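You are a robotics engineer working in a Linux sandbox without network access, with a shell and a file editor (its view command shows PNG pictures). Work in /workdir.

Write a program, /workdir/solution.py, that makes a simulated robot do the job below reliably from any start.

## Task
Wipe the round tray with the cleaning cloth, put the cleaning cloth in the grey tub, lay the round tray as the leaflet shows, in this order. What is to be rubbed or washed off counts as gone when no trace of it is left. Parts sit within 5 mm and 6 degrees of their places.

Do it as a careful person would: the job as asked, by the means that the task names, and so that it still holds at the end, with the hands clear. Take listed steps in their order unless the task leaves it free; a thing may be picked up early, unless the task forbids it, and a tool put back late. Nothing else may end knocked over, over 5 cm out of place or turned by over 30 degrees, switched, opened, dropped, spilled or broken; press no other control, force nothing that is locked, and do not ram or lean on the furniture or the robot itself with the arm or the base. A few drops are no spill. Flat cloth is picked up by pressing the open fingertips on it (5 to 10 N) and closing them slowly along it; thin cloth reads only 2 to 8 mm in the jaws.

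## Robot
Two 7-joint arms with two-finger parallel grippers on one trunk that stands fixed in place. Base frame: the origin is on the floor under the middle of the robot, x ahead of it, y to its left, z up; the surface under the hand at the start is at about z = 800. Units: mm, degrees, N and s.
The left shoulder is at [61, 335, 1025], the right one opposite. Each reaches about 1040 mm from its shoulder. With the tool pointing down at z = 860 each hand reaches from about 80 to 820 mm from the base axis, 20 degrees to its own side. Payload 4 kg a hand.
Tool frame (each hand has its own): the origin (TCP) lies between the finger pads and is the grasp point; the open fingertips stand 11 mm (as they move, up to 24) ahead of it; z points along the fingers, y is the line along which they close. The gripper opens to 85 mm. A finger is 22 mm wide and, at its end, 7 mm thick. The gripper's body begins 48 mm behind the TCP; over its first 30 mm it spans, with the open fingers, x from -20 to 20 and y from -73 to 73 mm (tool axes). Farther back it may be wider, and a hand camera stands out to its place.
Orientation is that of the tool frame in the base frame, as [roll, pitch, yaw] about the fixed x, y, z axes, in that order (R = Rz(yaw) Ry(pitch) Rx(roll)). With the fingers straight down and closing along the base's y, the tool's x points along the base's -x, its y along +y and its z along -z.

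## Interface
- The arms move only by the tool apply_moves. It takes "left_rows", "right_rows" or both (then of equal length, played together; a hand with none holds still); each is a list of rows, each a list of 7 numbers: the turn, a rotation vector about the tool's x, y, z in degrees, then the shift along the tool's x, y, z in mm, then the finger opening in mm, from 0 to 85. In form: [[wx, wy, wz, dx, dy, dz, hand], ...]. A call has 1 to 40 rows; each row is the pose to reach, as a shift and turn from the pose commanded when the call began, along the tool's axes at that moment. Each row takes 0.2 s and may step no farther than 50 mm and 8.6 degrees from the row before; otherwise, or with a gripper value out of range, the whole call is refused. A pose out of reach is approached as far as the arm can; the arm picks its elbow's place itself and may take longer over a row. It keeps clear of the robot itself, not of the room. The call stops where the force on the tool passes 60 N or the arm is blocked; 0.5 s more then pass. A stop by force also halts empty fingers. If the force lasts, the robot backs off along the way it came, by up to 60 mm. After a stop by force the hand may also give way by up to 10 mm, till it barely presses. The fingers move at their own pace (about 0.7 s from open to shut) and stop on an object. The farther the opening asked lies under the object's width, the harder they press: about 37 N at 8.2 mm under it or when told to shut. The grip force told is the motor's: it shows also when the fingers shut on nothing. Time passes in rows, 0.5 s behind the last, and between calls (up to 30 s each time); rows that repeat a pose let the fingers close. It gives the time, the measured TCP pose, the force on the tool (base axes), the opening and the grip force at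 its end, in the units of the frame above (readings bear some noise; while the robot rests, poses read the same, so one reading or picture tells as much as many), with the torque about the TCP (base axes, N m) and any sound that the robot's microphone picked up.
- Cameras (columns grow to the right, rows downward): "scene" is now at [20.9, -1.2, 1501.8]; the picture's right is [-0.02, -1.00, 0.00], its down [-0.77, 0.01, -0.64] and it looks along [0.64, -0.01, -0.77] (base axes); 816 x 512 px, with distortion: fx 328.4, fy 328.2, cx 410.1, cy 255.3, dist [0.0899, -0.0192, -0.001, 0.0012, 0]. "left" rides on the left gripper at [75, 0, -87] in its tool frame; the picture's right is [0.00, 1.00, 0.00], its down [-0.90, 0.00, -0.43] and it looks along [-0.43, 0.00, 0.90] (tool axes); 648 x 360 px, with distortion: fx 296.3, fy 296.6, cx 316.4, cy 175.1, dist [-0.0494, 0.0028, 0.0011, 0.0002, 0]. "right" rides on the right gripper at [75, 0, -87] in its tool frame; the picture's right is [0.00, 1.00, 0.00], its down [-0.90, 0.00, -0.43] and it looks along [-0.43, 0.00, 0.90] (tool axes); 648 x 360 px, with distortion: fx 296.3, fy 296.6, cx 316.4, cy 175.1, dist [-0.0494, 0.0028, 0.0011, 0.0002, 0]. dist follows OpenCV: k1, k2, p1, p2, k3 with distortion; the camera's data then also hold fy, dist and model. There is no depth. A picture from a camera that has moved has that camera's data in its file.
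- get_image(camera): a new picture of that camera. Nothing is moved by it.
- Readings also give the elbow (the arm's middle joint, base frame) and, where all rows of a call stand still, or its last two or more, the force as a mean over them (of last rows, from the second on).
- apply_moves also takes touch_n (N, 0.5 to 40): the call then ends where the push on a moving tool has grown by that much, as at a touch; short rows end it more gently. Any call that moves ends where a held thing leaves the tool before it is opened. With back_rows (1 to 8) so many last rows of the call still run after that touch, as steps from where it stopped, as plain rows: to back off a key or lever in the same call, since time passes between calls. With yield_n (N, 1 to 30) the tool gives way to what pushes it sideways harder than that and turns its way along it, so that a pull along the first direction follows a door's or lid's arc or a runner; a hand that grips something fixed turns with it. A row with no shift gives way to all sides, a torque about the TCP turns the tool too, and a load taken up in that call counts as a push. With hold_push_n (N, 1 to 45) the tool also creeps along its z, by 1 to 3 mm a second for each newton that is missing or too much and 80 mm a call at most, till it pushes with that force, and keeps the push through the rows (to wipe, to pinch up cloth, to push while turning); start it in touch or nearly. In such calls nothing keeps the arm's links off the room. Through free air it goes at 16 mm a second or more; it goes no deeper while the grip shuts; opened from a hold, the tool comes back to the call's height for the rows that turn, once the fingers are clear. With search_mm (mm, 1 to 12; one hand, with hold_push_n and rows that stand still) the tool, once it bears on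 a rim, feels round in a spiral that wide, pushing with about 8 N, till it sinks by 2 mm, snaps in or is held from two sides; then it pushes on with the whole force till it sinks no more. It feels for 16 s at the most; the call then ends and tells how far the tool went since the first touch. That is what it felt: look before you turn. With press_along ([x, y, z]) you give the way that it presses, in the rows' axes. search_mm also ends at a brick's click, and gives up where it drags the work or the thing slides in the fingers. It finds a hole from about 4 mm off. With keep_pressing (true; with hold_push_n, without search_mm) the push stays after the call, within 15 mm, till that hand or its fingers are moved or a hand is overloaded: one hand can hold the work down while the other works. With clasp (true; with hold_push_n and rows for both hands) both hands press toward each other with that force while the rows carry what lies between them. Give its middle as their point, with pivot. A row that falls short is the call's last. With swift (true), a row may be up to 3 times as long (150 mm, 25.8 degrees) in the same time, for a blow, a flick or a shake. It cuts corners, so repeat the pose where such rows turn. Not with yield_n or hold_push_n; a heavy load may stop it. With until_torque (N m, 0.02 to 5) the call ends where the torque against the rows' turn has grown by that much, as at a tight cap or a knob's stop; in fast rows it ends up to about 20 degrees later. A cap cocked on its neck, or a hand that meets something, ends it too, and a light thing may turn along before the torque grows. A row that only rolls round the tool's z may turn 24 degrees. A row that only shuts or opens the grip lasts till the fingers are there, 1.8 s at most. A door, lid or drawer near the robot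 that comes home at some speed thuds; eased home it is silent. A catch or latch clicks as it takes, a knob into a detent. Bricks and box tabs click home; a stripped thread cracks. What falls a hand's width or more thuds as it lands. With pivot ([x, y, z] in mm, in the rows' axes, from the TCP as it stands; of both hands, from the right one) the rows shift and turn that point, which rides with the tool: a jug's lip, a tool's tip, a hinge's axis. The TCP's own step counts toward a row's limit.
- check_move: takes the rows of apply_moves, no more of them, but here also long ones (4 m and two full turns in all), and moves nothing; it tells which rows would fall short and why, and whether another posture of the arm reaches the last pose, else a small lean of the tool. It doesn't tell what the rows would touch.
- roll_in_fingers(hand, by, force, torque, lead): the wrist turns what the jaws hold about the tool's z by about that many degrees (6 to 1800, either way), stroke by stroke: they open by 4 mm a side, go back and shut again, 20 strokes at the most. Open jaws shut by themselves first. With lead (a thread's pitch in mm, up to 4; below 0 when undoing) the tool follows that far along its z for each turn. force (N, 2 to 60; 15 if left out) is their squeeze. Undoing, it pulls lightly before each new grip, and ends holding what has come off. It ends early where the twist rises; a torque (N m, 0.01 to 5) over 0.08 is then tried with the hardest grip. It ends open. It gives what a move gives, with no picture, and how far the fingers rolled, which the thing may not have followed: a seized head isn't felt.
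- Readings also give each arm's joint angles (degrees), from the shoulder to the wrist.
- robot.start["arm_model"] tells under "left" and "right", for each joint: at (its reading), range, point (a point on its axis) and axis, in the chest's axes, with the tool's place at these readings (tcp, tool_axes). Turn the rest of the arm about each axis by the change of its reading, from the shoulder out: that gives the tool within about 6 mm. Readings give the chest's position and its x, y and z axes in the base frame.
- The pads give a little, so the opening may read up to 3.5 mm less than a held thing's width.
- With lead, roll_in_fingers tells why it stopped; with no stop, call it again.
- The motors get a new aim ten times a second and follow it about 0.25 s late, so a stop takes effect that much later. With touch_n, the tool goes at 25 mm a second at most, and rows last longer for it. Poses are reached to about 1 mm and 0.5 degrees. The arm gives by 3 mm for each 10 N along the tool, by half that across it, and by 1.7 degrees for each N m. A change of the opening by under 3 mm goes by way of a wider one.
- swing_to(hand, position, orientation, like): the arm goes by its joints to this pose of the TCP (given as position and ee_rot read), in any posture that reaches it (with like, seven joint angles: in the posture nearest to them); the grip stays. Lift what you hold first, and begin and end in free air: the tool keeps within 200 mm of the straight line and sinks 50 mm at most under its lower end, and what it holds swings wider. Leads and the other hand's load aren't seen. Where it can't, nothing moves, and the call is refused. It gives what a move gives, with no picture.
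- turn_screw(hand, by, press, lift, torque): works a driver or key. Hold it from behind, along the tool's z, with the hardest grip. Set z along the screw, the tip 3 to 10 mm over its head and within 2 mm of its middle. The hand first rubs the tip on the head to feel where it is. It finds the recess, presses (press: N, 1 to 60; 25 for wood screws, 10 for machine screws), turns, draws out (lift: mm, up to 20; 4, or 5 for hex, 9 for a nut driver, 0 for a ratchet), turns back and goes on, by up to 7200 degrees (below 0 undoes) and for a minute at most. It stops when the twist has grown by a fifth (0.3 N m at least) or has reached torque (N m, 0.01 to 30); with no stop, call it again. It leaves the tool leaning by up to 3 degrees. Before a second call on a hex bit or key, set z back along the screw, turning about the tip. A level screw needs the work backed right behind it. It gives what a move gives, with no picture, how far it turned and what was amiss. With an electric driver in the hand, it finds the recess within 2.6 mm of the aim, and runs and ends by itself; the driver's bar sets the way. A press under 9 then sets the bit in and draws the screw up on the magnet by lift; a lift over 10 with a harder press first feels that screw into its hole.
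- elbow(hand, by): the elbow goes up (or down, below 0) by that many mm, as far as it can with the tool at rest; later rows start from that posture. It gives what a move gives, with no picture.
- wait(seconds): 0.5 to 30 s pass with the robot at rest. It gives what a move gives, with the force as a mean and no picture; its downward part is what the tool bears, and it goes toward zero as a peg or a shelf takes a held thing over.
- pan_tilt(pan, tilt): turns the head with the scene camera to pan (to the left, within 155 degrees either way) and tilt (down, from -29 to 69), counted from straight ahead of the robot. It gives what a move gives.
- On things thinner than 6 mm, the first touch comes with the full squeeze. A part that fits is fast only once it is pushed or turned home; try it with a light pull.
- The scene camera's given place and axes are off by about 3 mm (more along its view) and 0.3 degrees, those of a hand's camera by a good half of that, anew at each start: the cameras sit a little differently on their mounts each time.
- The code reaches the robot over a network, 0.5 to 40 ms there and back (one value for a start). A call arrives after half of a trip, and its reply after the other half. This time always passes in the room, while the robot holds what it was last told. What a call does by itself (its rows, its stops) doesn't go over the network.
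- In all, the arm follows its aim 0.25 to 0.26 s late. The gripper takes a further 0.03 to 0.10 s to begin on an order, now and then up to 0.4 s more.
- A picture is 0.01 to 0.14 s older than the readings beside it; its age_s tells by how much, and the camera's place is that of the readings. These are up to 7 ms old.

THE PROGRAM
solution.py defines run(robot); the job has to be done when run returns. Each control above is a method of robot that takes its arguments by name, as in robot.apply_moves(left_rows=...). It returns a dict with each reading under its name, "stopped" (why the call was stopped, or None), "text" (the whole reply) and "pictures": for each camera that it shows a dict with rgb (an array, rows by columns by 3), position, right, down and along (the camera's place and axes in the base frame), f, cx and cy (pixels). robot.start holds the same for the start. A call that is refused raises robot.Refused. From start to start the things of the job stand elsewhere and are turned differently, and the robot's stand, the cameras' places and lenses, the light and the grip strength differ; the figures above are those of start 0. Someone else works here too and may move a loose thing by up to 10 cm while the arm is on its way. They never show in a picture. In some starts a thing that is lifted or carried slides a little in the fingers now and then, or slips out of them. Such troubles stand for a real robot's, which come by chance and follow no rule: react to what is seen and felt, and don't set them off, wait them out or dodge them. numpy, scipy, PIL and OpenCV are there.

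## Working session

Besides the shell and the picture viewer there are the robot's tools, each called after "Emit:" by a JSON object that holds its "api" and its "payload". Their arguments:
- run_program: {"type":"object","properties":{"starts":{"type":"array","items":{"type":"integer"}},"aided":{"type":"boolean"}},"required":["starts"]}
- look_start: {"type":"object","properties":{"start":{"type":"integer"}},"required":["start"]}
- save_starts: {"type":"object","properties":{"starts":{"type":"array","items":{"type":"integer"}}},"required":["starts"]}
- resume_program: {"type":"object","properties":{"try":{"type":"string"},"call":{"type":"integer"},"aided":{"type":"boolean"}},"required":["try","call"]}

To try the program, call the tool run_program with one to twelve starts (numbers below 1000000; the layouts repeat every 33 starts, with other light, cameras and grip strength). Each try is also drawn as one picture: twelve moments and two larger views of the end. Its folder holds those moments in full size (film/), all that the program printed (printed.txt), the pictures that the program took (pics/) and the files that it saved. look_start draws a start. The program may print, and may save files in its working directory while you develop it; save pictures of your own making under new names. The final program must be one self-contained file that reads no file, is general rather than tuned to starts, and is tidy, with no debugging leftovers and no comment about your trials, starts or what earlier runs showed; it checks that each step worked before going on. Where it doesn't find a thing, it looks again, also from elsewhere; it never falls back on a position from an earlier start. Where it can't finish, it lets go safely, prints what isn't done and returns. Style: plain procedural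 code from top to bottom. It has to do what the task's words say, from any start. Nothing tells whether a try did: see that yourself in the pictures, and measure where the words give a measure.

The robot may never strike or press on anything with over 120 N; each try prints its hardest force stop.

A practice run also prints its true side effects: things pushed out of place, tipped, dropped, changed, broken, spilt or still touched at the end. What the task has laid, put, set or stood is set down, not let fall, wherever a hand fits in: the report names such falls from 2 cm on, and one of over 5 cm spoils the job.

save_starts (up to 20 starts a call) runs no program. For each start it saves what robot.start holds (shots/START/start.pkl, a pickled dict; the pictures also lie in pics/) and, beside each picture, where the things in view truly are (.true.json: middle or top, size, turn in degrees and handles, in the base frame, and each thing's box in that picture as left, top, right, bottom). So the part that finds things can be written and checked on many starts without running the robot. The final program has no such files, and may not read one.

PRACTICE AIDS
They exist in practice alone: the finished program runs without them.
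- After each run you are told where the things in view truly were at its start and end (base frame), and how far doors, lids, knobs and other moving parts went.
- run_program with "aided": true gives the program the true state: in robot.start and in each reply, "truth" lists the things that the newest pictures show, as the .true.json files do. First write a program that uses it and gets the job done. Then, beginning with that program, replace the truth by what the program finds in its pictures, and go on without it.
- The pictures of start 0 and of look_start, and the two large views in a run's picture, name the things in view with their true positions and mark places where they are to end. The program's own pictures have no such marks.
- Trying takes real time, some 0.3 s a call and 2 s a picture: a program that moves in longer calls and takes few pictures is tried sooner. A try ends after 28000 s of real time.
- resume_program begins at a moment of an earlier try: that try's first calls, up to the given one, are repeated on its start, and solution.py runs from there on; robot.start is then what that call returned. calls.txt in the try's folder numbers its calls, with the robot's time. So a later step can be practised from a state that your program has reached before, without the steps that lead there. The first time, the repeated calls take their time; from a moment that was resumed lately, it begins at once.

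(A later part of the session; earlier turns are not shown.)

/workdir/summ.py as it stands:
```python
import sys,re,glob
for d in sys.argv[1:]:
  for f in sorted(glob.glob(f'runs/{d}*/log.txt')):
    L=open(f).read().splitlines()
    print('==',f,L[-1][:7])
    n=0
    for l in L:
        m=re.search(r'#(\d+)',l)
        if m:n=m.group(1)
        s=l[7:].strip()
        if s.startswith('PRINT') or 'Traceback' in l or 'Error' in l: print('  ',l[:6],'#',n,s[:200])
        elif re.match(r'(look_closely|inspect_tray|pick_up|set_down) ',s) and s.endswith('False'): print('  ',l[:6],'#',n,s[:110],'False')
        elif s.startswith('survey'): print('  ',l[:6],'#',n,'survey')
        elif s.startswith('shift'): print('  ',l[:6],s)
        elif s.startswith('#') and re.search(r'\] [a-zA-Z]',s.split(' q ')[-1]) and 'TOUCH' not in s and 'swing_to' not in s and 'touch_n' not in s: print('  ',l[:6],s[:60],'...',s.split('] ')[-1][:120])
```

Emit:
{"api": "run_program", "payload": {"starts": [400,405,415,417,418,419,420,421,423,425,426,427]}}

```text
start 400: the program ran to its end; ended at 545 s after 296 calls; force stops 0; side effects: none; picture: runs/021_start400/film.png
truly, at the start (base frame, mm): cleaning cloth middle [686.0, -146.0, 818.0]; round tray middle [692.0, -145.0, 815.0], turned -90.0 degrees; cloth tub top [382.0, -191.0, 804.0], turned -85.0 degrees; coaster middle [312.0, 130.0, 810.0], turned 1.0 degrees; tooth beaker middle [518.0, 212.0, 844.0], turned 58.0 degrees; coaster middle [362.0, -15.0, 810.0], turned -38.0 degrees; tooth beaker middle [522.0, 101.0, 844.0], turned 156.0 degrees; oblong soap dish middle [348.0, 274.0, 810.0], turned -89.0 degrees; wrapped soap middle [412.0, 82.0, 815.0], turned -177.0 degrees; cotton pad jar middle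 [422.0, 265.0, 834.0], turned -90.0 degrees; jar lid middle [422.0, 175.0, 819.0], turned -90.0 degrees; grey tub middle [382.0, -191.0, 827.0], turned -85.0 degrees; steel service tray middle [375.0, 135.0, 807.0], turned -90.0 degrees
truly, at the end (base frame, mm): cleaning cloth middle [385.0, -197.0, 817.0]; round tray middle [692.0, -145.0, 815.0], turned -90.0 degrees; cloth tub top [382.0, -191.0, 804.0], turned -85.0 degrees; coaster middle [742.0, -98.0, 811.0], turned 61.0 degrees; tooth beaker middle [742.0, -97.0, 854.0], turned 58.0 degrees; coaster middle [743.0, -190.0, 811.0], turned -146.0 degrees; tooth beaker middle [744.0, -191.0, 854.0], turned 120.0 degrees; oblong soap dish middle [642.0, -106.0, 811.0], turned -89.0 degrees; wrapped soap middle [642.0, -106.0, 821.0], turned -90.0 degrees; cotton pad jar middle [642.0, -199.0, 835.0], turned -113.0 degrees; jar lid middle [641.0, -199.0, 873.0], turned -102.0 degrees; grey tub middle [382.0, -191.0, 827.0], turned -85.0 degrees; squeegee middle [603.0, 768.0, 812.0], turned 90.0 degrees
truly, parts that move: amenity box lid turns from 0 (shut) to 100 (open) degrees: -0 at the start, -0 to -0 on the way, -0 at the end; towel ring turns from 0 (shut) to 100 (open) degrees: 0 at the start, 0 to 0 on the way, 0 at the end; right cupboard door turns from 0 (shut) to 100 (open) degrees: 0 at the start, 0 to 0 on the way, 0 at the end; basin stopper slides from 0 (shut) to 13 (open) mm: 13 at the start, 13 to 13 on the way, 13 at the end

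start 405: the program ran to its end; ended at 621 s after 359 calls; force stops 0; side effects: none; picture: runs/021_start405/film.png
truly, at the start (base frame, mm): cleaning cloth middle [686.0, -146.0, 818.0]; round tray middle [692.0, -145.0, 815.0], turned -90.0 degrees; cloth tub top [378.0, -212.0, 804.0], turned -84.0 degrees; coaster middle [330.0, 133.0, 810.0], turned -105.0 degrees; tooth beaker middle [405.0, 378.0, 844.0], turned 66.0 degrees; coaster middle [339.0, -10.0, 810.0], turned -90.0 degrees; tooth beaker middle [433.0, 155.0, 848.0], turned 169.0 degrees; oblong soap dish middle [339.0, 255.0, 810.0], turned -90.0 degrees; wrapped soap middle [516.0, 218.0, 811.0], turned 80.0 degrees; cotton pad jar middle [431.0, 255.0, 834.0], turned -90.0 degrees; jar lid middle [527.0, 112.0, 815.0], turned 54.0 degrees; grey tub middle [378.0, -212.0, 827.0], turned -84.0 degrees; steel service tray middle [385.0, 125.0, 807.0], turned -90.0 degrees
truly, at the end (base frame, mm): cleaning cloth middle [380.0, -212.0, 817.0]; round tray middle [692.0, -145.0, 815.0], turned -90.0 degrees; cloth tub top [378.0, -212.0, 804.0], turned -84.0 degrees; coaster middle [743.0, -101.0, 811.0], turned -79.0 degrees; tooth beaker middle [744.0, -101.0, 854.0], turned 66.0 degrees; coaster middle [742.0, -192.0, 811.0], turned -161.0 degrees; tooth beaker middle [743.0, -193.0, 854.0], turned 133.0 degrees; oblong soap dish middle [641.0, -105.0, 811.0], turned -90.0 degrees; wrapped soap middle [642.0, -104.0, 821.0], turned -89.0 degrees; cotton pad jar middle [642.0, -199.0, 835.0], turned -126.0 degrees; jar lid middle [643.0, -199.0, 873.0], turned 53.0 degrees; grey tub middle [378.0, -212.0, 827.0], turned -84.0 degrees; squeegee middle [603.0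, 768.0, 812.0], turned 90.0 degrees
truly, parts that move: amenity box lid turns from 0 (shut) to 100 (open) degrees: -0 at the start, -0 to -0 on the way, -0 at the end; towel ring turns from 0 (shut) to 100 (open) degrees: 0 at the start, 0 to 0 on the way, 0 at the end; right cupboard door turns from 0 (shut) to 100 (open) degrees: 0 at the start, 0 to 0 on the way, 0 at the end; basin stopper slides from 0 (shut) to 13 (open) mm: 13 at the start, 13 to 13 on the way, 13 at the end

start 415: the program ran to its end; ended at 509 s after 285 calls; force stops 0; side effects: none; picture: runs/021_start415/film.png
truly, at the start (base frame, mm): cleaning cloth middle [736.0, -145.0, 818.0]; round tray middle [742.0, -145.0, 815.0], turned -90.0 degrees; cloth tub top [436.0, -223.0, 804.0], turned -91.0 degrees; coaster middle [381.0, 87.0, 810.0], turned -179.0 degrees; tooth beaker middle [578.0, 187.0, 844.0], turned -147.0 degrees; coaster middle [482.0, 135.0, 810.0], turned -149.0 degrees; tooth beaker middle [481.0, -10.0, 848.0], turned -90.0 degrees; oblong soap dish middle [389.0, 255.0, 810.0], turned -90.0 degrees; wrapped soap middle [556.0, -89.0, 811.0], turned 101.0 degrees; cotton pad jar middle [491.0, 356.0, 830.0], turned -83.0 degrees; jar lid middle [369.0, 165.0, 819.0], turned 97.0 degrees; grey tub middle [436.0, -223.0, 827.0], turned -91.0 degrees; steel service tray middle [435.0, 125.0, 807.0], turned -90.0 degrees; towel ring middle [260.0, -200.0, 670.0], turned to 0.0 degrees (shut 0.0, open 100.0)
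truly, at the end (base frame, mm): cleaning cloth middle [441.0, -225.0, 817.0]; round tray middle [742.0, -145.0, 815.0], turned -90.0 degrees; cloth tub top [436.0, -223.0, 804.0], turned -91.0 degrees; coaster middle [792.0, -99.0, 811.0], turned 74.0 degrees; tooth beaker middle [793.0, -99.0, 854.0], turned -159.0 degrees; coaster middle [793.0, -191.0, 811.0], turned -173.0 degrees; tooth beaker middle [794.0, -190.0, 854.0], turned -116.0 degrees; oblong soap dish middle [694.0, -105.0, 811.0], turned -90.0 degrees; wrapped soap middle [694.0, -106.0, 821.0], turned -90.0 degrees; cotton pad jar middle [693.0, -201.0, 835.0], turned -155.0 degrees; jar lid middle [694.0, -200.0, 873.0], turned 91.0 degrees; grey tub middle [436.0, -223.0, 827.0], turned -91.0 degrees; squeegee middle [653.0, 768.0, 812.0], turned 90.0 degrees
truly, parts that move: towel ring turns from 0 (shut) to 100 (open) degrees: 0 at the start, 0 to 0 on the way, 0 at the end; amenity box lid turns from 0 (shut) to 100 (open) degrees: -0 at the start, -0 to -0 on the way, -0 at the end; top drawer slides from 0 (shut) to 380 (open) mm: 0 at the start, 0 to 0 on the way, 0 at the end; basin stopper slides from 0 (shut) to 13 (open) mm: 13 at the start, 13 to 13 on the way, 13 at the end; right cupboard door turns from 0 (shut) to 100 (open) degrees: 0 at the start, 0 to 0 on the way, 0 at the end

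start 417: the program ran to its end; ended at 642 s after 375 calls; force stops 0; side effects: none; picture: runs/021_start417/film.png
truly, at the start (base frame, mm): cleaning cloth middle [736.0, -246.0, 818.0]; round tray middle [742.0, -245.0, 815.0], turned -90.0 degrees; cloth tub top [472.0, -315.0, 804.0], turned -93.0 degrees; coaster middle [573.0, -35.0, 806.0], turned 32.0 degrees; tooth beaker middle [560.0, 163.0, 844.0], turned 11.0 degrees; coaster middle [389.0, -110.0, 810.0], turned -90.0 degrees; tooth beaker middle [578.0, 77.0, 844.0], turned 161.0 degrees; oblong soap dish middle [580.0, 333.0, 806.0], turned -159.0 degrees; wrapped soap middle [360.0, 84.0, 815.0], turned -94.0 degrees; cotton pad jar middle [481.0, 155.0, 834.0], turned -90.0 degrees; jar lid middle [456.0, -28.0, 819.0], turned 156.0 degrees; grey tub middle [472.0, -315.0, 827.0], turned -93.0 degrees; steel service tray middle [435.0, 25.0, 807.0], turned -90.0 degrees
truly, at the end (base frame, mm): cleaning cloth middle [474.0, -320.0, 817.0]; round tray middle [742.0, -245.0, 815.0], turned -90.0 degrees; cloth tub top [472.0, -315.0, 804.0], turned -93.0 degrees; coaster middle [791.0, -198.0, 811.0], turned 67.0 degrees; tooth beaker middle [793.0, -294.0, 854.0], turned -55.0 degrees; coaster middle [792.0, -293.0, 811.0], turned 150.0 degrees; tooth beaker middle [792.0, -198.0, 854.0], turned 126.0 degrees; oblong soap dish middle [691.0, -204.0, 811.0], turned 90.0 degrees; wrapped soap middle [690.0, -206.0, 821.0], turned -90.0 degrees; cotton pad jar middle [693.0, -301.0, 835.0], turned -127.0 degrees; jar lid middle [693.0, -302.0, 873.0], turned 123.0 degrees; grey tub middle [472.0, -315.0, 827.0], turned -93.0 degrees; squeegee middle [653.0, 668.0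, 812.0], turned 90.0 degrees
truly, parts that move: amenity box lid turns from 0 (shut) to 100 (open) degrees: -0 at the start, -0 to -0 on the way, -0 at the end; towel ring turns from 0 (shut) to 100 (open) degrees: 0 at the start, 0 to 0 on the way, 0 at the end; basin stopper slides from 0 (shut) to 13 (open) mm: 13 at the start, 13 to 13 on the way, 13 at the end

start 418: the program ran to its end; ended at 448 s after 249 calls; force stops 0; side effects: none; picture: runs/021_start418/film.png
truly, at the start (base frame, mm): cleaning cloth middle [736.0, -196.0, 818.0]; round tray middle [742.0, -195.0, 815.0], turned -90.0 degrees; cloth tub top [470.0, -265.0, 804.0], turned -83.0 degrees; coaster middle [383.0, 9.0, 810.0], turned -90.0 degrees; tooth beaker middle [475.0, 9.0, 848.0], turned -90.0 degrees; coaster middle [383.0, -81.0, 810.0], turned -90.0 degrees; tooth beaker middle [475.0, -81.0, 848.0], turned -90.0 degrees; oblong soap dish middle [384.0, 184.0, 810.0], turned -90.0 degrees; wrapped soap middle [474.0, 110.0, 815.0], turned 21.0 degrees; cotton pad jar middle [577.0, 218.0, 830.0], turned 70.0 degrees; jar lid middle [572.0, 23.0, 815.0], turned -87.0 degrees; grey tub middle [470.0, -265.0, 827.0], turned -83.0 degrees; steel service tray middle [430.0, 54.0, 807.0], turned -90.0 degrees; towel ring middle [260.0, -250.0, 670.0], turned to 0.0 degrees (shut 0.0, open 100.0)
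truly, at the end (base frame, mm): cleaning cloth middle [472.0, -266.0, 817.0]; round tray middle [742.0, -195.0, 815.0], turned -90.0 degrees; cloth tub top [470.0, -265.0, 804.0], turned -83.0 degrees; coaster middle [792.0, -149.0, 811.0], turned -54.0 degrees; tooth beaker middle [792.0, -242.0, 854.0], turned -138.0 degrees; coaster middle [791.0, -242.0, 811.0], turned -54.0 degrees; tooth beaker middle [792.0, -150.0, 854.0], turned -127.0 degrees; oblong soap dish middle [691.0, -155.0, 811.0], turned -90.0 degrees; wrapped soap middle [691.0, -158.0, 821.0], turned -90.0 degrees; cotton pad jar middle [693.0, -250.0, 835.0], turned 58.0 degrees; jar lid middle [693.0, -249.0, 873.0], turned -88.0 degrees; grey tub middle [470.0, -265.0, 827.0], turned -83.0 degrees; squeegee middle [653.0, 718.0, 812.0], turned 90.0 degrees
truly, parts that move: towel ring turns from 0 (shut) to 100 (open) degrees: 0 at the start, 0 to 0 on the way, 0 at the end; amenity box lid turns from 0 (shut) to 100 (open) degrees: -0 at the start, -0 to -0 on the way, -0 at the end; basin stopper slides from 0 (shut) to 13 (open) mm: 13 at the start, 13 to 13 on the way, 13 at the end; right cupboard door turns from 0 (shut) to 100 (open) degrees: 0 at the start, 0 to 0 on the way, 0 at the end

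start 419: the program ran to its end; ended at 452 s after 247 calls; force stops 0; side effects: none; picture: runs/021_start419/film.png
truly, at the start (base frame, mm): cleaning cloth middle [686.0, -146.0, 818.0]; round tray middle [692.0, -145.0, 815.0], turned -90.0 degrees; cloth tub top [390.0, -201.0, 804.0], turned -105.0 degrees; coaster middle [339.0, 80.0, 810.0], turned -90.0 degrees; tooth beaker middle [519.0, 164.0, 844.0], turned -159.0 degrees; coaster middle [339.0, -10.0, 810.0], turned -90.0 degrees; tooth beaker middle [431.0, -10.0, 848.0], turned -90.0 degrees; oblong soap dish middle [408.0, 261.0, 810.0], turned -160.0 degrees; wrapped soap middle [339.0, 163.0, 815.0], turned -90.0 degrees; cotton pad jar middle [514.0, 242.0, 830.0], turned 92.0 degrees; jar lid middle [424.0, 116.0, 819.0], turned 47.0 degrees; grey tub middle [390.0, -201.0, 827.0], turned -105.0 degrees; steel service tray middle [385.0, 125.0, 807.0], turned -90.0 degrees
truly, at the end (base frame, mm): cleaning cloth middle [391.0, -203.0, 817.0]; round tray middle [692.0, -145.0, 815.0], turned -90.0 degrees; cloth tub top [390.0, -201.0, 804.0], turned -105.0 degrees; coaster middle [741.0, -98.0, 811.0], turned -66.0 degrees; tooth beaker middle [742.0, -99.0, 854.0], turned -158.0 degrees; coaster middle [741.0, -190.0, 811.0], turned -162.0 degrees; tooth beaker middle [743.0, -191.0, 854.0], turned -114.0 degrees; oblong soap dish middle [642.0, -105.0, 811.0], turned -90.0 degrees; wrapped soap middle [642.0, -105.0, 821.0], turned -90.0 degrees; cotton pad jar middle [642.0, -199.0, 835.0], turned 32.0 degrees; jar lid middle [643.0, -198.0, 873.0], turned 36.0 degrees; grey tub middle [390.0, -201.0, 827.0], turned -105.0 degrees; squeegee middle [603.0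, 768.0, 812.0], turned 90.0 degrees
truly, parts that move: amenity box lid turns from 0 (shut) to 100 (open) degrees: -0 at the start, -0 to -0 on the way, -0 at the end; towel ring turns from 0 (shut) to 100 (open) degrees: 0 at the start, 0 to 0 on the way, 0 at the end; basin stopper slides from 0 (shut) to 13 (open) mm: 13 at the start, 13 to 13 on the way, 13 at the end; right cupboard door turns from 0 (shut) to 100 (open) degrees: 0 at the start, 0 to 0 on the way, 0 at the end

start 420: the program ran to its end; ended at 552 s after 324 calls; force stops 0; side effects: none; picture: runs/021_start420/film.png
truly, at the start (base frame, mm): cleaning cloth middle [686.0, -246.0, 818.0]; round tray middle [692.0, -245.0, 815.0], turned -90.0 degrees; cloth tub top [397.0, -301.0, 804.0], turned -94.0 degrees; coaster middle [339.0, -20.0, 810.0], turned -90.0 degrees; tooth beaker middle [455.0, -124.0, 848.0], turned 39.0 degrees; coaster middle [339.0, -110.0, 810.0], turned -90.0 degrees; tooth beaker middle [515.0, 72.0, 844.0], turned 149.0 degrees; oblong soap dish middle [339.0, 155.0, 810.0], turned -90.0 degrees; wrapped soap middle [339.0, 63.0, 815.0], turned -90.0 degrees; cotton pad jar middle [366.0, 296.0, 830.0], turned -16.0 degrees; jar lid middle [530.0, -30.0, 815.0], turned -175.0 degrees; steel service tray middle [385.0, 25.0, 807.0], turned -90.0 degrees; grey tub middle [397.0, -301.0, 827.0], turned -94.0 degrees
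truly, at the end (base frame, mm): cleaning cloth middle [398.0, -303.0, 817.0]; round tray middle [692.0, -245.0, 815.0], turned -90.0 degrees; cloth tub top [397.0, -301.0, 804.0], turned -94.0 degrees; coaster middle [742.0, -198.0, 811.0], turned -66.0 degrees; tooth beaker middle [742.0, -293.0, 854.0], turned 3.0 degrees; coaster middle [742.0, -291.0, 811.0], turned 140.0 degrees; tooth beaker middle [742.0, -198.0, 854.0], turned 113.0 degrees; oblong soap dish middle [643.0, -204.0, 811.0], turned -90.0 degrees; wrapped soap middle [643.0, -203.0, 821.0], turned -91.0 degrees; cotton pad jar middle [641.0, -300.0, 835.0], turned -75.0 degrees; jar lid middle [642.0, -300.0, 873.0], turned -144.0 degrees; grey tub middle [397.0, -301.0, 827.0], turned -94.0 degrees; squeegee middle [603.0, 668.0, 812.0], turned 90.0 degrees; sponge middle [690.0, 590.0, 816.0]
truly, parts that move: amenity box lid turns from 0 (shut) to 100 (open) degrees: -0 at the start, -0 to -0 on the way, -0 at the end; towel ring turns from 0 (shut) to 100 (open) degrees: 0 at the start, 0 to 0 on the way, 0 at the end; top drawer slides from 0 (shut) to 380 (open) mm: 0 at the start, 0 to 0 on the way, 0 at the end; basin stopper slides from 0 (shut) to 13 (open) mm: 13 at the start, 13 to 13 on the way, 13 at the end

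start 421: the program ran to its end; ended at 465 s after 240 calls; force stops 0; side effects: none; picture: runs/021_start421/film.png
truly, at the start (base frame, mm): cleaning cloth middle [686.0, -196.0, 818.0]; round tray middle [692.0, -195.0, 815.0], turned -90.0 degrees; cloth tub top [432.0, -273.0, 804.0], turned -94.0 degrees; coaster middle [339.0, 30.0, 810.0], turned -90.0 degrees; tooth beaker middle [521.0, 167.0, 844.0], turned -83.0 degrees; coaster middle [339.0, -60.0, 810.0], turned -90.0 degrees; tooth beaker middle [440.0, -32.0, 848.0], turned -131.0 degrees; oblong soap dish middle [339.0, 205.0, 810.0], turned -90.0 degrees; wrapped soap middle [339.0, 113.0, 815.0], turned -90.0 degrees; cotton pad jar middle [515.0, 363.0, 830.0], turned -170.0 degrees; jar lid middle [431.0, 201.0, 819.0], turned -107.0 degrees; steel service tray middle [385.0, 75.0, 807.0], turned -90.0 degrees; grey tub middle [432.0, -273.0, 827.0], turned -94.0 degrees
truly, at the end (base frame, mm): cleaning cloth middle [433.0, -275.0, 817.0]; round tray middle [692.0, -195.0, 815.0], turned -90.0 degrees; cloth tub top [432.0, -273.0, 804.0], turned -94.0 degrees; coaster middle [741.0, -149.0, 811.0], turned -162.0 degrees; tooth beaker middle [742.0, -148.0, 854.0], turned -71.0 degrees; coaster middle [742.0, -240.0, 811.0], turned -162.0 degrees; tooth beaker middle [742.0, -241.0, 854.0], turned -155.0 degrees; oblong soap dish middle [642.0, -155.0, 811.0], turned -90.0 degrees; wrapped soap middle [640.0, -154.0, 821.0], turned -91.0 degrees; cotton pad jar middle [641.0, -249.0, 835.0], turned 142.0 degrees; jar lid middle [640.0, -249.0, 873.0], turned -119.0 degrees; grey tub middle [432.0, -273.0, 827.0], turned -94.0 degrees; squeegee middle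 [603.0, 718.0, 812.0], turned 90.0 degrees
truly, parts that move: amenity box lid turns from 0 (shut) to 100 (open) degrees: -0 at the start, -0 to -0 on the way, -0 at the end; towel ring turns from 0 (shut) to 100 (open) degrees: 0 at the start, 0 to 0 on the way, 0 at the end; top drawer slides from 0 (shut) to 380 (open) mm: 0 at the start, 0 to 0 on the way, 0 at the end; basin stopper slides from 0 (shut) to 13 (open) mm: 13 at the start, 13 to 13 on the way, 13 at the end; right cupboard door turns from 0 (shut) to 100 (open) degrees: 0 at the start, 0 to 0 on the way, 0 at the end

start 423: the program ran to its end; ended at 565 s after 295 calls; force stops 0; side effects: none; picture: runs/021_start423/film.png
truly, at the start (base frame, mm): cleaning cloth middle [686.0, -146.0, 818.0]; round tray middle [692.0, -145.0, 815.0], turned -90.0 degrees; cloth tub top [409.0, -208.0, 804.0], turned -87.0 degrees; coaster middle [524.0, 88.0, 806.0], turned -15.0 degrees; tooth beaker middle [512.0, 288.0, 844.0], turned 136.0 degrees; coaster middle [524.0, 199.0, 806.0], turned -10.0 degrees; tooth beaker middle [381.0, 49.0, 848.0], turned 170.0 degrees; oblong soap dish middle [339.0, 255.0, 810.0], turned -90.0 degrees; wrapped soap middle [339.0, 163.0, 815.0], turned -90.0 degrees; cotton pad jar middle [501.0, 426.0, 830.0], turned -91.0 degrees; jar lid middle [409.0, 142.0, 819.0], turned -170.0 degrees; grey tub middle [409.0, -208.0, 827.0], turned -87.0 degrees; steel service tray middle [385.0, 125.0, 807.0], turned -90.0 degrees
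truly, at the end (base frame, mm): cleaning cloth middle [412.0, -209.0, 817.0]; round tray middle [692.0, -145.0, 815.0], turned -90.0 degrees; cloth tub top [409.0, -208.0, 804.0], turned -87.0 degrees; coaster middle [742.0, -190.0, 811.0], turned -39.0 degrees; tooth beaker middle [742.0, -98.0, 854.0], turned 136.0 degrees; coaster middle [742.0, -98.0, 811.0], turned 26.0 degrees; tooth beaker middle [743.0, -189.0, 854.0], turned 135.0 degrees; oblong soap dish middle [643.0, -103.0, 811.0], turned -89.0 degrees; wrapped soap middle [644.0, -102.0, 821.0], turned -90.0 degrees; cotton pad jar middle [642.0, -198.0, 835.0], turned -174.0 degrees; jar lid middle [642.0, -197.0, 873.0], turned 167.0 degrees; grey tub middle [409.0, -208.0, 827.0], turned -87.0 degrees; squeegee middle [603.0, 768.0, 812.0], turned 90.0 degrees
truly, parts that move: amenity box lid turns from 0 (shut) to 100 (open) degrees: -0 at the start, -0 to -0 on the way, -0 at the end; towel ring turns from 0 (shut) to 100 (open) degrees: 0 at the start, 0 to 0 on the way, 0 at the end; basin stopper slides from 0 (shut) to 13 (open) mm: 13 at the start, 13 to 13 on the way, 13 at the end

start 425: the program ran to its end; ended at 509 s after 279 calls; force stops 0; side effects: none; picture: runs/021_start425/film.png
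truly, at the start (base frame, mm): cleaning cloth middle [736.0, -196.0, 818.0]; round tray middle [742.0, -195.0, 815.0], turned -90.0 degrees; cloth tub top [422.0, -243.0, 804.0], turned -98.0 degrees; coaster middle [389.0, 30.0, 810.0], turned -90.0 degrees; tooth beaker middle [481.0, 30.0, 848.0], turned -90.0 degrees; coaster middle [389.0, -60.0, 810.0], turned -90.0 degrees; tooth beaker middle [484.0, -79.0, 848.0], turned 97.0 degrees; oblong soap dish middle [433.0, 366.0, 806.0], turned -171.0 degrees; wrapped soap middle [399.0, 158.0, 815.0], turned 92.0 degrees; cotton pad jar middle [569.0, 184.0, 830.0], turned 155.0 degrees; jar lid middle [481.0, 115.0, 819.0], turned -90.0 degrees; grey tub middle [422.0, -243.0, 827.0], turned -98.0 degrees; steel service tray middle [435.0, 75.0, 807.0], turned -90.0 degrees
truly, at the end (base frame, mm): cleaning cloth middle [424.0, -246.0, 817.0]; round tray middle [742.0, -195.0, 815.0], turned -90.0 degrees; cloth tub top [422.0, -243.0, 804.0], turned -98.0 degrees; coaster middle [792.0, -149.0, 811.0], turned -54.0 degrees; tooth beaker middle [793.0, -240.0, 854.0], turned -139.0 degrees; coaster middle [793.0, -241.0, 811.0], turned -56.0 degrees; tooth beaker middle [793.0, -148.0, 854.0], turned 98.0 degrees; oblong soap dish middle [693.0, -155.0, 811.0], turned 90.0 degrees; wrapped soap middle [693.0, -156.0, 821.0], turned -90.0 degrees; cotton pad jar middle [693.0, -251.0, 835.0], turned 114.0 degrees; jar lid middle [692.0, -250.0, 873.0], turned -126.0 degrees; grey tub middle [422.0, -243.0, 827.0], turned -98.0 degrees; squeegee middle [653.0, 718.0, 812.0], turned 90.0 degrees
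truly, parts that move: amenity box lid turns from 0 (shut) to 100 (open) degrees: -0 at the start, -0 to -0 on the way, -0 at the end; towel ring turns from 0 (shut) to 100 (open) degrees: 0 at the start, 0 to 0 on the way, 0 at the end; basin stopper slides from 0 (shut) to 13 (open) mm: 13 at the start, 13 to 13 on the way, 13 at the end; right cupboard door turns from 0 (shut) to 100 (open) degrees: 0 at the start, 0 to 0 on the way, 0 at the end; top drawer slides from 0 (shut) to 380 (open) mm: 0 at the start, 0 to 0 on the way, 0 at the end

start 426: the program ran to its end; ended at 606 s after 339 calls; force stops 0; side effects: none; picture: runs/021_start426/film.png
truly, at the start (base frame, mm): cleaning cloth middle [686.0, -146.0, 818.0]; round tray middle [692.0, -145.0, 815.0], turned -90.0 degrees; cloth tub top [408.0, -203.0, 804.0], turned -101.0 degrees; coaster middle [339.0, 80.0, 810.0], turned -90.0 degrees; tooth beaker middle [431.0, 80.0, 848.0], turned -90.0 degrees; coaster middle [339.0, -10.0, 810.0], turned -90.0 degrees; tooth beaker middle [431.0, -10.0, 848.0], turned -90.0 degrees; oblong soap dish middle [339.0, 255.0, 810.0], turned -90.0 degrees; wrapped soap middle [528.0, 63.0, 811.0], turned 79.0 degrees; cotton pad jar middle [522.0, 318.0, 830.0], turned -123.0 degrees; jar lid middle [435.0, 273.0, 819.0], turned -15.0 degrees; grey tub middle [408.0, -203.0, 827.0], turned -101.0 degrees; steel service tray middle [385.0, 125.0, 807.0], turned -90.0 degrees; leaflet middle [932.0, -160.0, 967.0], turned -90.0 degrees
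truly, at the end (base frame, mm): cleaning cloth middle [408.0, -207.0, 817.0]; round tray middle [692.0, -145.0, 815.0], turned -90.0 degrees; cloth tub top [408.0, -203.0, 804.0], turned -101.0 degrees; coaster middle [742.0, -99.0, 811.0], turned -78.0 degrees; tooth beaker middle [743.0, -191.0, 854.0], turned -138.0 degrees; coaster middle [742.0, -191.0, 811.0], turned -162.0 degrees; tooth beaker middle [743.0, -98.0, 854.0], turned -81.0 degrees; oblong soap dish middle [642.0, -105.0, 811.0], turned -90.0 degrees; wrapped soap middle [641.0, -104.0, 821.0], turned -90.0 degrees; cotton pad jar middle [643.0, -200.0, 835.0], turned -142.0 degrees; jar lid middle [642.0, -200.0, 873.0], turned -70.0 degrees; grey tub middle [408.0, -203.0, 827.0], turned -101.0 degrees; squeegee middle [603.0, 768.0, 812.0], turned 90.0 degrees
truly, parts that move: amenity box lid turns from 0 (shut) to 100 (open) degrees: -0 at the start, -0 to -0 on the way, -0 at the end; towel ring turns from 0 (shut) to 100 (open) degrees: 0 at the start, 0 to 0 on the way, 0 at the end; basin stopper slides from 0 (shut) to 13 (open) mm: 13 at the start, 13 to 13 on the way, 13 at the end; right cupboard door turns from 0 (shut) to 100 (open) degrees: 0 at the start, 0 to 0 on the way, 0 at the end

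start 427: the program ran to its end; ended at 675 s after 366 calls; force stops 0; side effects: none; picture: runs/021_start427/film.png
truly, at the start (base frame, mm): cleaning cloth middle [686.0, -46.0, 818.0]; round tray middle [692.0, -45.0, 815.0], turned -90.0 degrees; cloth tub top [396.0, -98.0, 804.0], turned -78.0 degrees; coaster middle [339.0, 180.0, 810.0], turned -90.0 degrees; tooth beaker middle [528.0, 414.0, 844.0], turned 47.0 degrees; coaster middle [339.0, 90.0, 810.0], turned -90.0 degrees; tooth beaker middle [431.0, 90.0, 848.0], turned -90.0 degrees; oblong soap dish middle [339.0, 355.0, 810.0], turned -90.0 degrees; wrapped soap middle [421.0, 249.0, 815.0], turned -99.0 degrees; cotton pad jar middle [339.0, 498.0, 830.0], turned -10.0 degrees; jar lid middle [524.0, 194.0, 815.0], turned 17.0 degrees; grey tub middle [396.0, -98.0, 827.0], turned -78.0 degrees; steel service tray middle [385.0, 225.0, 807.0], turned -90.0 degrees
truly, at the end (base frame, mm): cleaning cloth middle [399.0, -97.0, 817.0]; round tray middle [692.0, -45.0, 815.0], turned -90.0 degrees; cloth tub top [396.0, -98.0, 804.0], turned -78.0 degrees; coaster middle [743.0, -87.0, 811.0], turned -138.0 degrees; tooth beaker middle [741.0, 5.0, 854.0], turned -12.0 degrees; coaster middle [742.0, 4.0, 811.0], turned -102.0 degrees; tooth beaker middle [743.0, -87.0, 854.0], turned -114.0 degrees; oblong soap dish middle [642.0, -3.0, 811.0], turned -90.0 degrees; wrapped soap middle [642.0, -4.0, 821.0], turned -89.0 degrees; cotton pad jar middle [642.0, -98.0, 835.0], turned -105.0 degrees; jar lid middle [643.0, -98.0, 873.0], turned 29.0 degrees
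truly, parts that move: amenity box lid turns from 0 (shut) to 100 (open) degrees: -0 at the start, -0 to -0 on the way, -0 at the end; towel ring turns from 0 (shut) to 100 (open) degrees: 0 at the start, 0 to 0 on the way, 0 at the end; right cupboard door turns from 0 (shut) to 100 (open) degrees: 0 at the start, 0 to 0 on the way, 0 at the end; basin stopper slides from 0 (shut) to 13 (open) mm: 13 at the start, 13 to 13 on the way, 13 at the end; top drawer slides from 0 (shut) to 380 (open) mm: 0 at the start, 0 to 0 on the way, 0 at the end
```

```bash
cd /workdir; python summ.py 021 | cut -c1-170; grep -H MEAS runs/021*/log.txt | cut -c1-100; grep -E "look_closely|SEAT|SLID|follow" runs/021_start427/log.txt | cut -c1-130 | tail -62
```

```text
== runs/021_start400/log.txt  545.1 
     31.4 # 16 survey
     53.5 shift [ 0.2  0.9 -4.8]
    153.3 # 72 pick_up <plan right <jar [421.1 264.7 804. ] y0.0 s0.66>->[ 642.1 -200.1  805. ] w54 take[420.9 264.5 851.6  3 False
    188.5 # 97 survey
== runs/021_start405/log.txt  621.3 
     32.0 # 16 survey
     54.5 shift [ 3.   1.  -4.9]
    205.4 #102 r n23 [342.  -15.9 839.5] w 51.5 f [ 0.1  0.3 -0.1] q [ ... stopped in row 1 (right hand): the held thing left the tool
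    205.4 # 102 set_down <plan right <coaster [338.8 -11.  804. ] y0.0 s0.69>->[ 742.1 -192.1  805. ] w62.6 take[341.4 -17.3 8 False
    478.1 shift [0. 0. 0.]
    555.2 # 318 set_down <plan right <soap [337.6 -12.1 804. ] y-44.9 s0.74>->[ 641.4 -105.9  810. ] w40 take[338.3 -12.1 837. False
== runs/021_start415/log.txt  508.8 
     63.5 # 29 survey
     85.3 shift [-0.4  0.   0.3]
== runs/021_start417/log.txt  641.6 
     33.6 # 16 survey
     63.4 shift [ 0.6 -1.5 -3.8]
    283.2 shift [ 1.2  0.1 -2.5]
    569.6 # 333 set_down <plan right <soap [ 387.4 -115.   804. ] y-45.1 s0.53>->[ 690.6 -205.3  810. ] w40 take[ 387.  -115.5 False
== runs/021_start418/log.txt  448.1 
     29.8 # 16 survey
     51.3 shift [ 0.8  0.1 -3.6]
== runs/021_start419/log.txt  451.8 
     33.5 # 16 survey
     60.5 shift [-0.1 -0.8  0.8]
== runs/021_start420/log.txt  552.0 
     60.4 # 29 survey
     83.3 shift [ 1.5  1.7 -3.3]
    367.0 # 205 set_down <plan right <lid [528.8 -29.4 800. ] y0.0 s0.70>->[ 641.1 -300.3  857.7] w17.7 take[528.8 -28.9 838.  False
== runs/021_start421/log.txt  465.1 
     33.0 # 16 survey
     60.6 shift [ 0.1 -1.4 -1.6]
== runs/021_start423/log.txt  564.5 
     72.5 # 29 survey
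     97.6 shift [-2.2  1.3 -2.4]
    322.5 shift [-1.1 -3.   2.1]
== runs/021_start425/log.txt  509.5 
     30.7 # 16 survey
     52.6 shift [-0.2  1.4 -1.2]
    270.1 shift [ 1.1  0.7 -5.1]
== runs/021_start426/log.txt  606.5 
     33.0 # 16 survey
     55.8 shift [-0.3 -0.9  1. ]
    281.2 #141 r n14 [455.4 166.3 850.1] w 43.7 f [ 2.2 -1.8  0.1] q [ ... stopped in row 10 (right hand): the held thing left the tool
    281.2 # 141 set_down <plan right <dish [337.9 255.  804. ] y-90.1 s0.90>->[ 641.4 -104.7  805. ] w56 take[337.1 254.9 826. False
    495.1 # 269 set_down <plan right <soap [526.8  63.1 800. ] y78.7 s0.75>->[ 640.6 -104.9  810. ] w40 take[526.7  63.4 833.2 False
== runs/021_start427/log.txt  675.4 
     68.1 # 29 survey
     93.2 shift [-2.4  2.  -1.1]
    322.0 shift [ 1.1  2.1 -0.6]
    375.0 # 190 pick_up <plan right <jar [335.1 123.3 804. ] y0.0 s0.85>->[642.4 -98.  805. ] w54 take[335.2 123.9 850.3  12.  False
    443.9 # 227 survey
runs/021_start400/log.txt: 138.0   MEAS <tray [ 692.1 -145.1  800. ] y-0.0 s0.89 lean[0. 0.]> 
runs/021_start405/log.txt: 139.9   MEAS <tray [ 692.1 -146.1  800. ] y0.0 s0.98 lean[-0. -0.]> 
runs/021_start415/log.txt: 171.7   MEAS <tray [ 743.  -145.5  800. ] y-0.0 s0.93 lean[-0.  0.]> 
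runs/021_start417/log.txt: 151.0   MEAS <tray [ 740.5 -246.6  800. ] y0.0 s0.89 lean[-0. -0.]> 
runs/021_start418/log.txt: 136.2   MEAS <tray [ 740.8 -195.5  800. ] y0.0 s0.97 lean[0. 0.]> 
runs/021_start419/log.txt: 147.8   MEAS <tray [ 690.9 -144.3  800. ] y-0.0 s0.95 lean[ 0. -0.]> 
runs/021_start420/log.txt: 166.3   MEAS <tray [ 691.4 -244.5  800. ] y-0.0 s0.93 lean[ 0. -0.]> 
runs/021_start421/log.txt: 146.9   MEAS <tray [ 690.4 -194.5  800. ] y-0.0 s0.94 lean[-0. -0.]> 
runs/021_start423/log.txt: 187.9   MEAS <tray [ 692.1 -143.6  800. ] y-0.0 s0.96 lean[0. 0.]> 
runs/021_start425/log.txt: 139.8   MEAS <tray [ 742.5 -195.1  800. ] y-0.0 s0.98 lean[-0.  0.]> 
runs/021_start426/log.txt: 140.8   MEAS <tray [ 691.4 -144.7  800. ] y-0.0 s0.90 lean[-0.  0.]> 
runs/021_start427/log.txt: 181.1   MEAS <tray [692.4 -43.  800. ] y0.0 s0.89 lean[0. 0.]> 
  97.1 follow <tray [693.4 -40.1 800. ] y-0.0 s0.96 lean[-0.  0.]> . => <tray [691.8 -43.2 800. ] y-0.0 s0.97 lean[-0.  0.]>
 150.5 follow <tray [691.8 -43.2 800. ] y-0.0 s0.97 lean[-0.  0.]> . => <tray [692.4 -41.7 800. ] y-0.0 s0.58 lean[-0.  0.]>
 153.6 follow <tray [692.4 -41.7 800. ] y-0.0 s0.58 lean[-0.  0.]> . => <tray [691.1 -44.8 800. ] y-0.0 s0.68 lean[-0.  0.]>
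 156.2 follow <tray [691.1 -44.8 800. ] y-0.0 s0.68 lean[-0.  0.]> . => <tray [692.1 -44.4 800. ] y0.0 s0.71 lean[0. 0.]>
 159.6 follow <tray [692.1 -44.4 800. ] y0.0 s0.71 lean[0. 0.]> . => <tray [693.3 -42.9 800. ] y0.0 s0.75 lean[0. 0.]>
 162.9 follow <tub [398.4 -91.2 800. ] y-78.6 s0.57 lean[-0.  0.]> . => <tub [396.  -96.3 800. ] y-78.3 s0.60 lean[-0. -0.]>
 173.3 follow <tub [396.  -96.3 800. ] y-78.3 s0.60 lean[-0. -0.]> . => <tub [395.4 -96.5 800. ] y-78.4 s0.70 lean[-0. -0.]>
 176.7 follow <tray [693.3 -42.9 800. ] y0.0 s0.75 lean[0. 0.]> . => <tray [692.8 -42.  800. ] y0.0 s0.97 lean[ 0. -0.]>
 191.5 look_closely <coaster [338.8 180.9 804. ] y0.0 s0.69> => True
 211.9   EXP <coaster [742.  -91.7 827.5] y-47.5>  FIT  SLID [0.1 0.6 0. ] 0.0
 216.4   EXP <coaster [743.9 -90.2 819. ] y-47.5>  FIT  SLID [-0.1  0.4 -0.3] 0.0
 219.3   SEAT coaster [ 0.2  1.  -0.3] True
 224.7 look_closely <coaster [742.7 -86.  805. ] y-90.0 s0.69> => True
 224.7 follow <tray [692.4 -43.  800. ] y0.0 s0.89 lean[0. 0.]> . => <tray [692.7 -43.6 800. ] y-0.0 s0.97 lean[0. 0.]>
 235.0 look_closely <coaster [339.1  91.1 804. ] y0.0 s0.66> => True
 254.1   EXP <coaster [741.7   1.2 826.3] y-12.3>  FIT  SLID [ 0.2 -0.4 -0. ] 0.0
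 257.4   SEAT coaster [-0.6  1.4  0.1] True
 262.5 look_closely <coaster [741.4   5.  805. ] y-90.0 s0.66> => True
 262.5 follow <tray [692.4 -43.  800. ] y0.0 s0.89 lean[0. 0.]> . => <tray [691.6 -43.  800. ] y0.0 s0.89 lean[0. 0.]>
 273.5 look_closely <dish [338.9 355.9 804. ] y-90.0 s0.80> => True
 295.1   EXP <dish [640.5  -2.9 833.7] y-90.1>  FIT  SLID [0.6 0.4 0. ] 0.1
 299.1   SEAT dish [-0.3 -0.3  0.4] True
 305.5 look_closely <dish [642.  -3. 805.] y-90.1 s0.80> => True
 305.5 follow <tray [692.4 -43.  800. ] y0.0 s0.89 lean[0. 0.]> . => <tray [692.1 -42.9 800. ] y-0.0 s0.88 lean[0. 0.]>
 324.8 look_closely <jar [340.2 497.8 800. ] y0.0 s0.85> => True
 340.7   EXP <jar [337.3 122.1 844.2] y-47.6>  FIT  SLID [ 0.1 -0.2  0. ] 0.0
 344.5   SEAT jar [-0.5  0.9  0.1] True
 349.6 look_closely <jar [334.8 122.6 804. ] y0.0 s0.85> => True
 364.8 look_closely <jar [335.2 123.9 804. ] y0.0 s0.85> => True
 386.6 look_closely <jar [334.6 123.6 804. ] y-0.0 s0.89> => True
 394.1 follow <tray [692.4 -43.  800. ] y0.0 s0.89 lean[0. 0.]> . => <tray [691.5 -42.7 800. ] y-0.0 s0.98 lean[0. 0.]>
 461.4 look_closely <jar [336.  123.7 804. ] y0.0 s0.78> => True
 480.9   EXP <jar [642.6 -96.8 844.1] y-47.7>  FIT  SLID [0.5 0.1 0. ] 0.0
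 485.4   SEAT jar [ 0.6  0.1 -0.1] True
 491.0 look_closely <jar [642.1 -97.6 805. ] y-90.0 s0.78> => True
 491.0 follow <tray [692.4 -43.  800. ] y0.0 s0.89 lean[0. 0.]> . => <tray [692.  -43.7 800. ] y-0.0 s0.98 lean[0. 0.]>
 500.4 look_closely <lid [523.7 195.7 800. ] y0.0 s0.83> => True
 517.9   EXP <lid [641.5 -96.5 885. ] y11.9>  FIT  SLID [-0.1  0.2 -0. ] 0.0
 521.8   SEAT lid [1.1 0.5 0.5] True
 530.1 look_closely <lid [643.8 -95.4 857.7] y-90.0 s0.83> => True
 530.1 follow <tray [692.4 -43.  800. ] y0.0 s0.89 lean[0. 0.]> . => <tray [691.6 -43.4 800. ] y0.0 s0.99 lean[0. 0.]>
 542.5 look_closely <beaker [431.3  90.2 804. ] y0.0 s0.62> => True
 556.9   EXP <beaker [743.5 -88.7 846.3] y-24.1>  FIT  SLID [-0.1  0.4 -0. ] 0.0
 561.6   SEAT beaker [1.  0.5 0.4] True
 565.5 look_closely <beaker [743.  -86.2 810. ] y-90.0 s0.62> => True
 565.5 follow <tray [692.4 -43.  800. ] y0.0 s0.89 lean[0. 0.]> . => <tray [692.6 -43.4 800. ] y-0.0 s0.97 lean[0. 0.]>
 574.1 look_closely <soap [421.  249.7 804. ] y-98.7 s0.83> => True
 590.0   EXP <soap [643.1  -3.2 831.3] y-89.6>  FIT  SLID [ 0.5 -0.2  0. ] -0.8
 593.5   SEAT soap [ 0.1 -0.6  0.3] True
 599.8 look_closely <soap [641.3  -3.5 810. ] y-89.5 s0.83> => True
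 599.8 follow <tray [692.4 -43.  800. ] y0.0 s0.89 lean[0. 0.]> . => <tray [691.8 -42.8 800. ] y-0.0 s0.90 lean[-0. -0.]>
 607.2 look_closely <beaker [528.1 414.  800. ] y0.0 s0.50> => True
 621.5   EXP <beaker [340.   89.  835.6] y-47.6>  FIT  SLID [-0.2  0.3  0. ] 0.0
 626.5   EXP <beaker [335.9  90.6 816.5] y-47.6>  FIT  SLID [-0.6  0.7 -0.3] 0.0
 629.3   SEAT beaker [-0.7 -0.2 -0.2] True
 633.1 look_closely <beaker [335.7  91.3 804. ] y0.0 s0.50> => True
 646.7 look_closely <beaker [336.   92.5 804. ] y0.0 s0.50> => True
 660.5   EXP <beaker [741.5   5.  847.1] y-11.5>  FIT  SLID [ 0.   0.2 -0. ] 0.0
 664.2   SEAT beaker [-0.5  0.5 -0.2] True
 669.0 look_closely <beaker [740.7   4.9 810. ] y-90.0 s0.50> => True
 669.0 follow <tray [692.4 -43.  800. ] y0.0 s0.89 lean[0. 0.]> . => <tray [691.1 -43.  800. ] y0.0 s0.94 lean[-0.  0.]>
 671.2 follow <tray [692.4 -43.  800. ] y0.0 s0.89 lean[0. 0.]> . => <tray [691.3 -42.7 800. ] y-0.0 s0.98 lean[ 0. -0.]>
```

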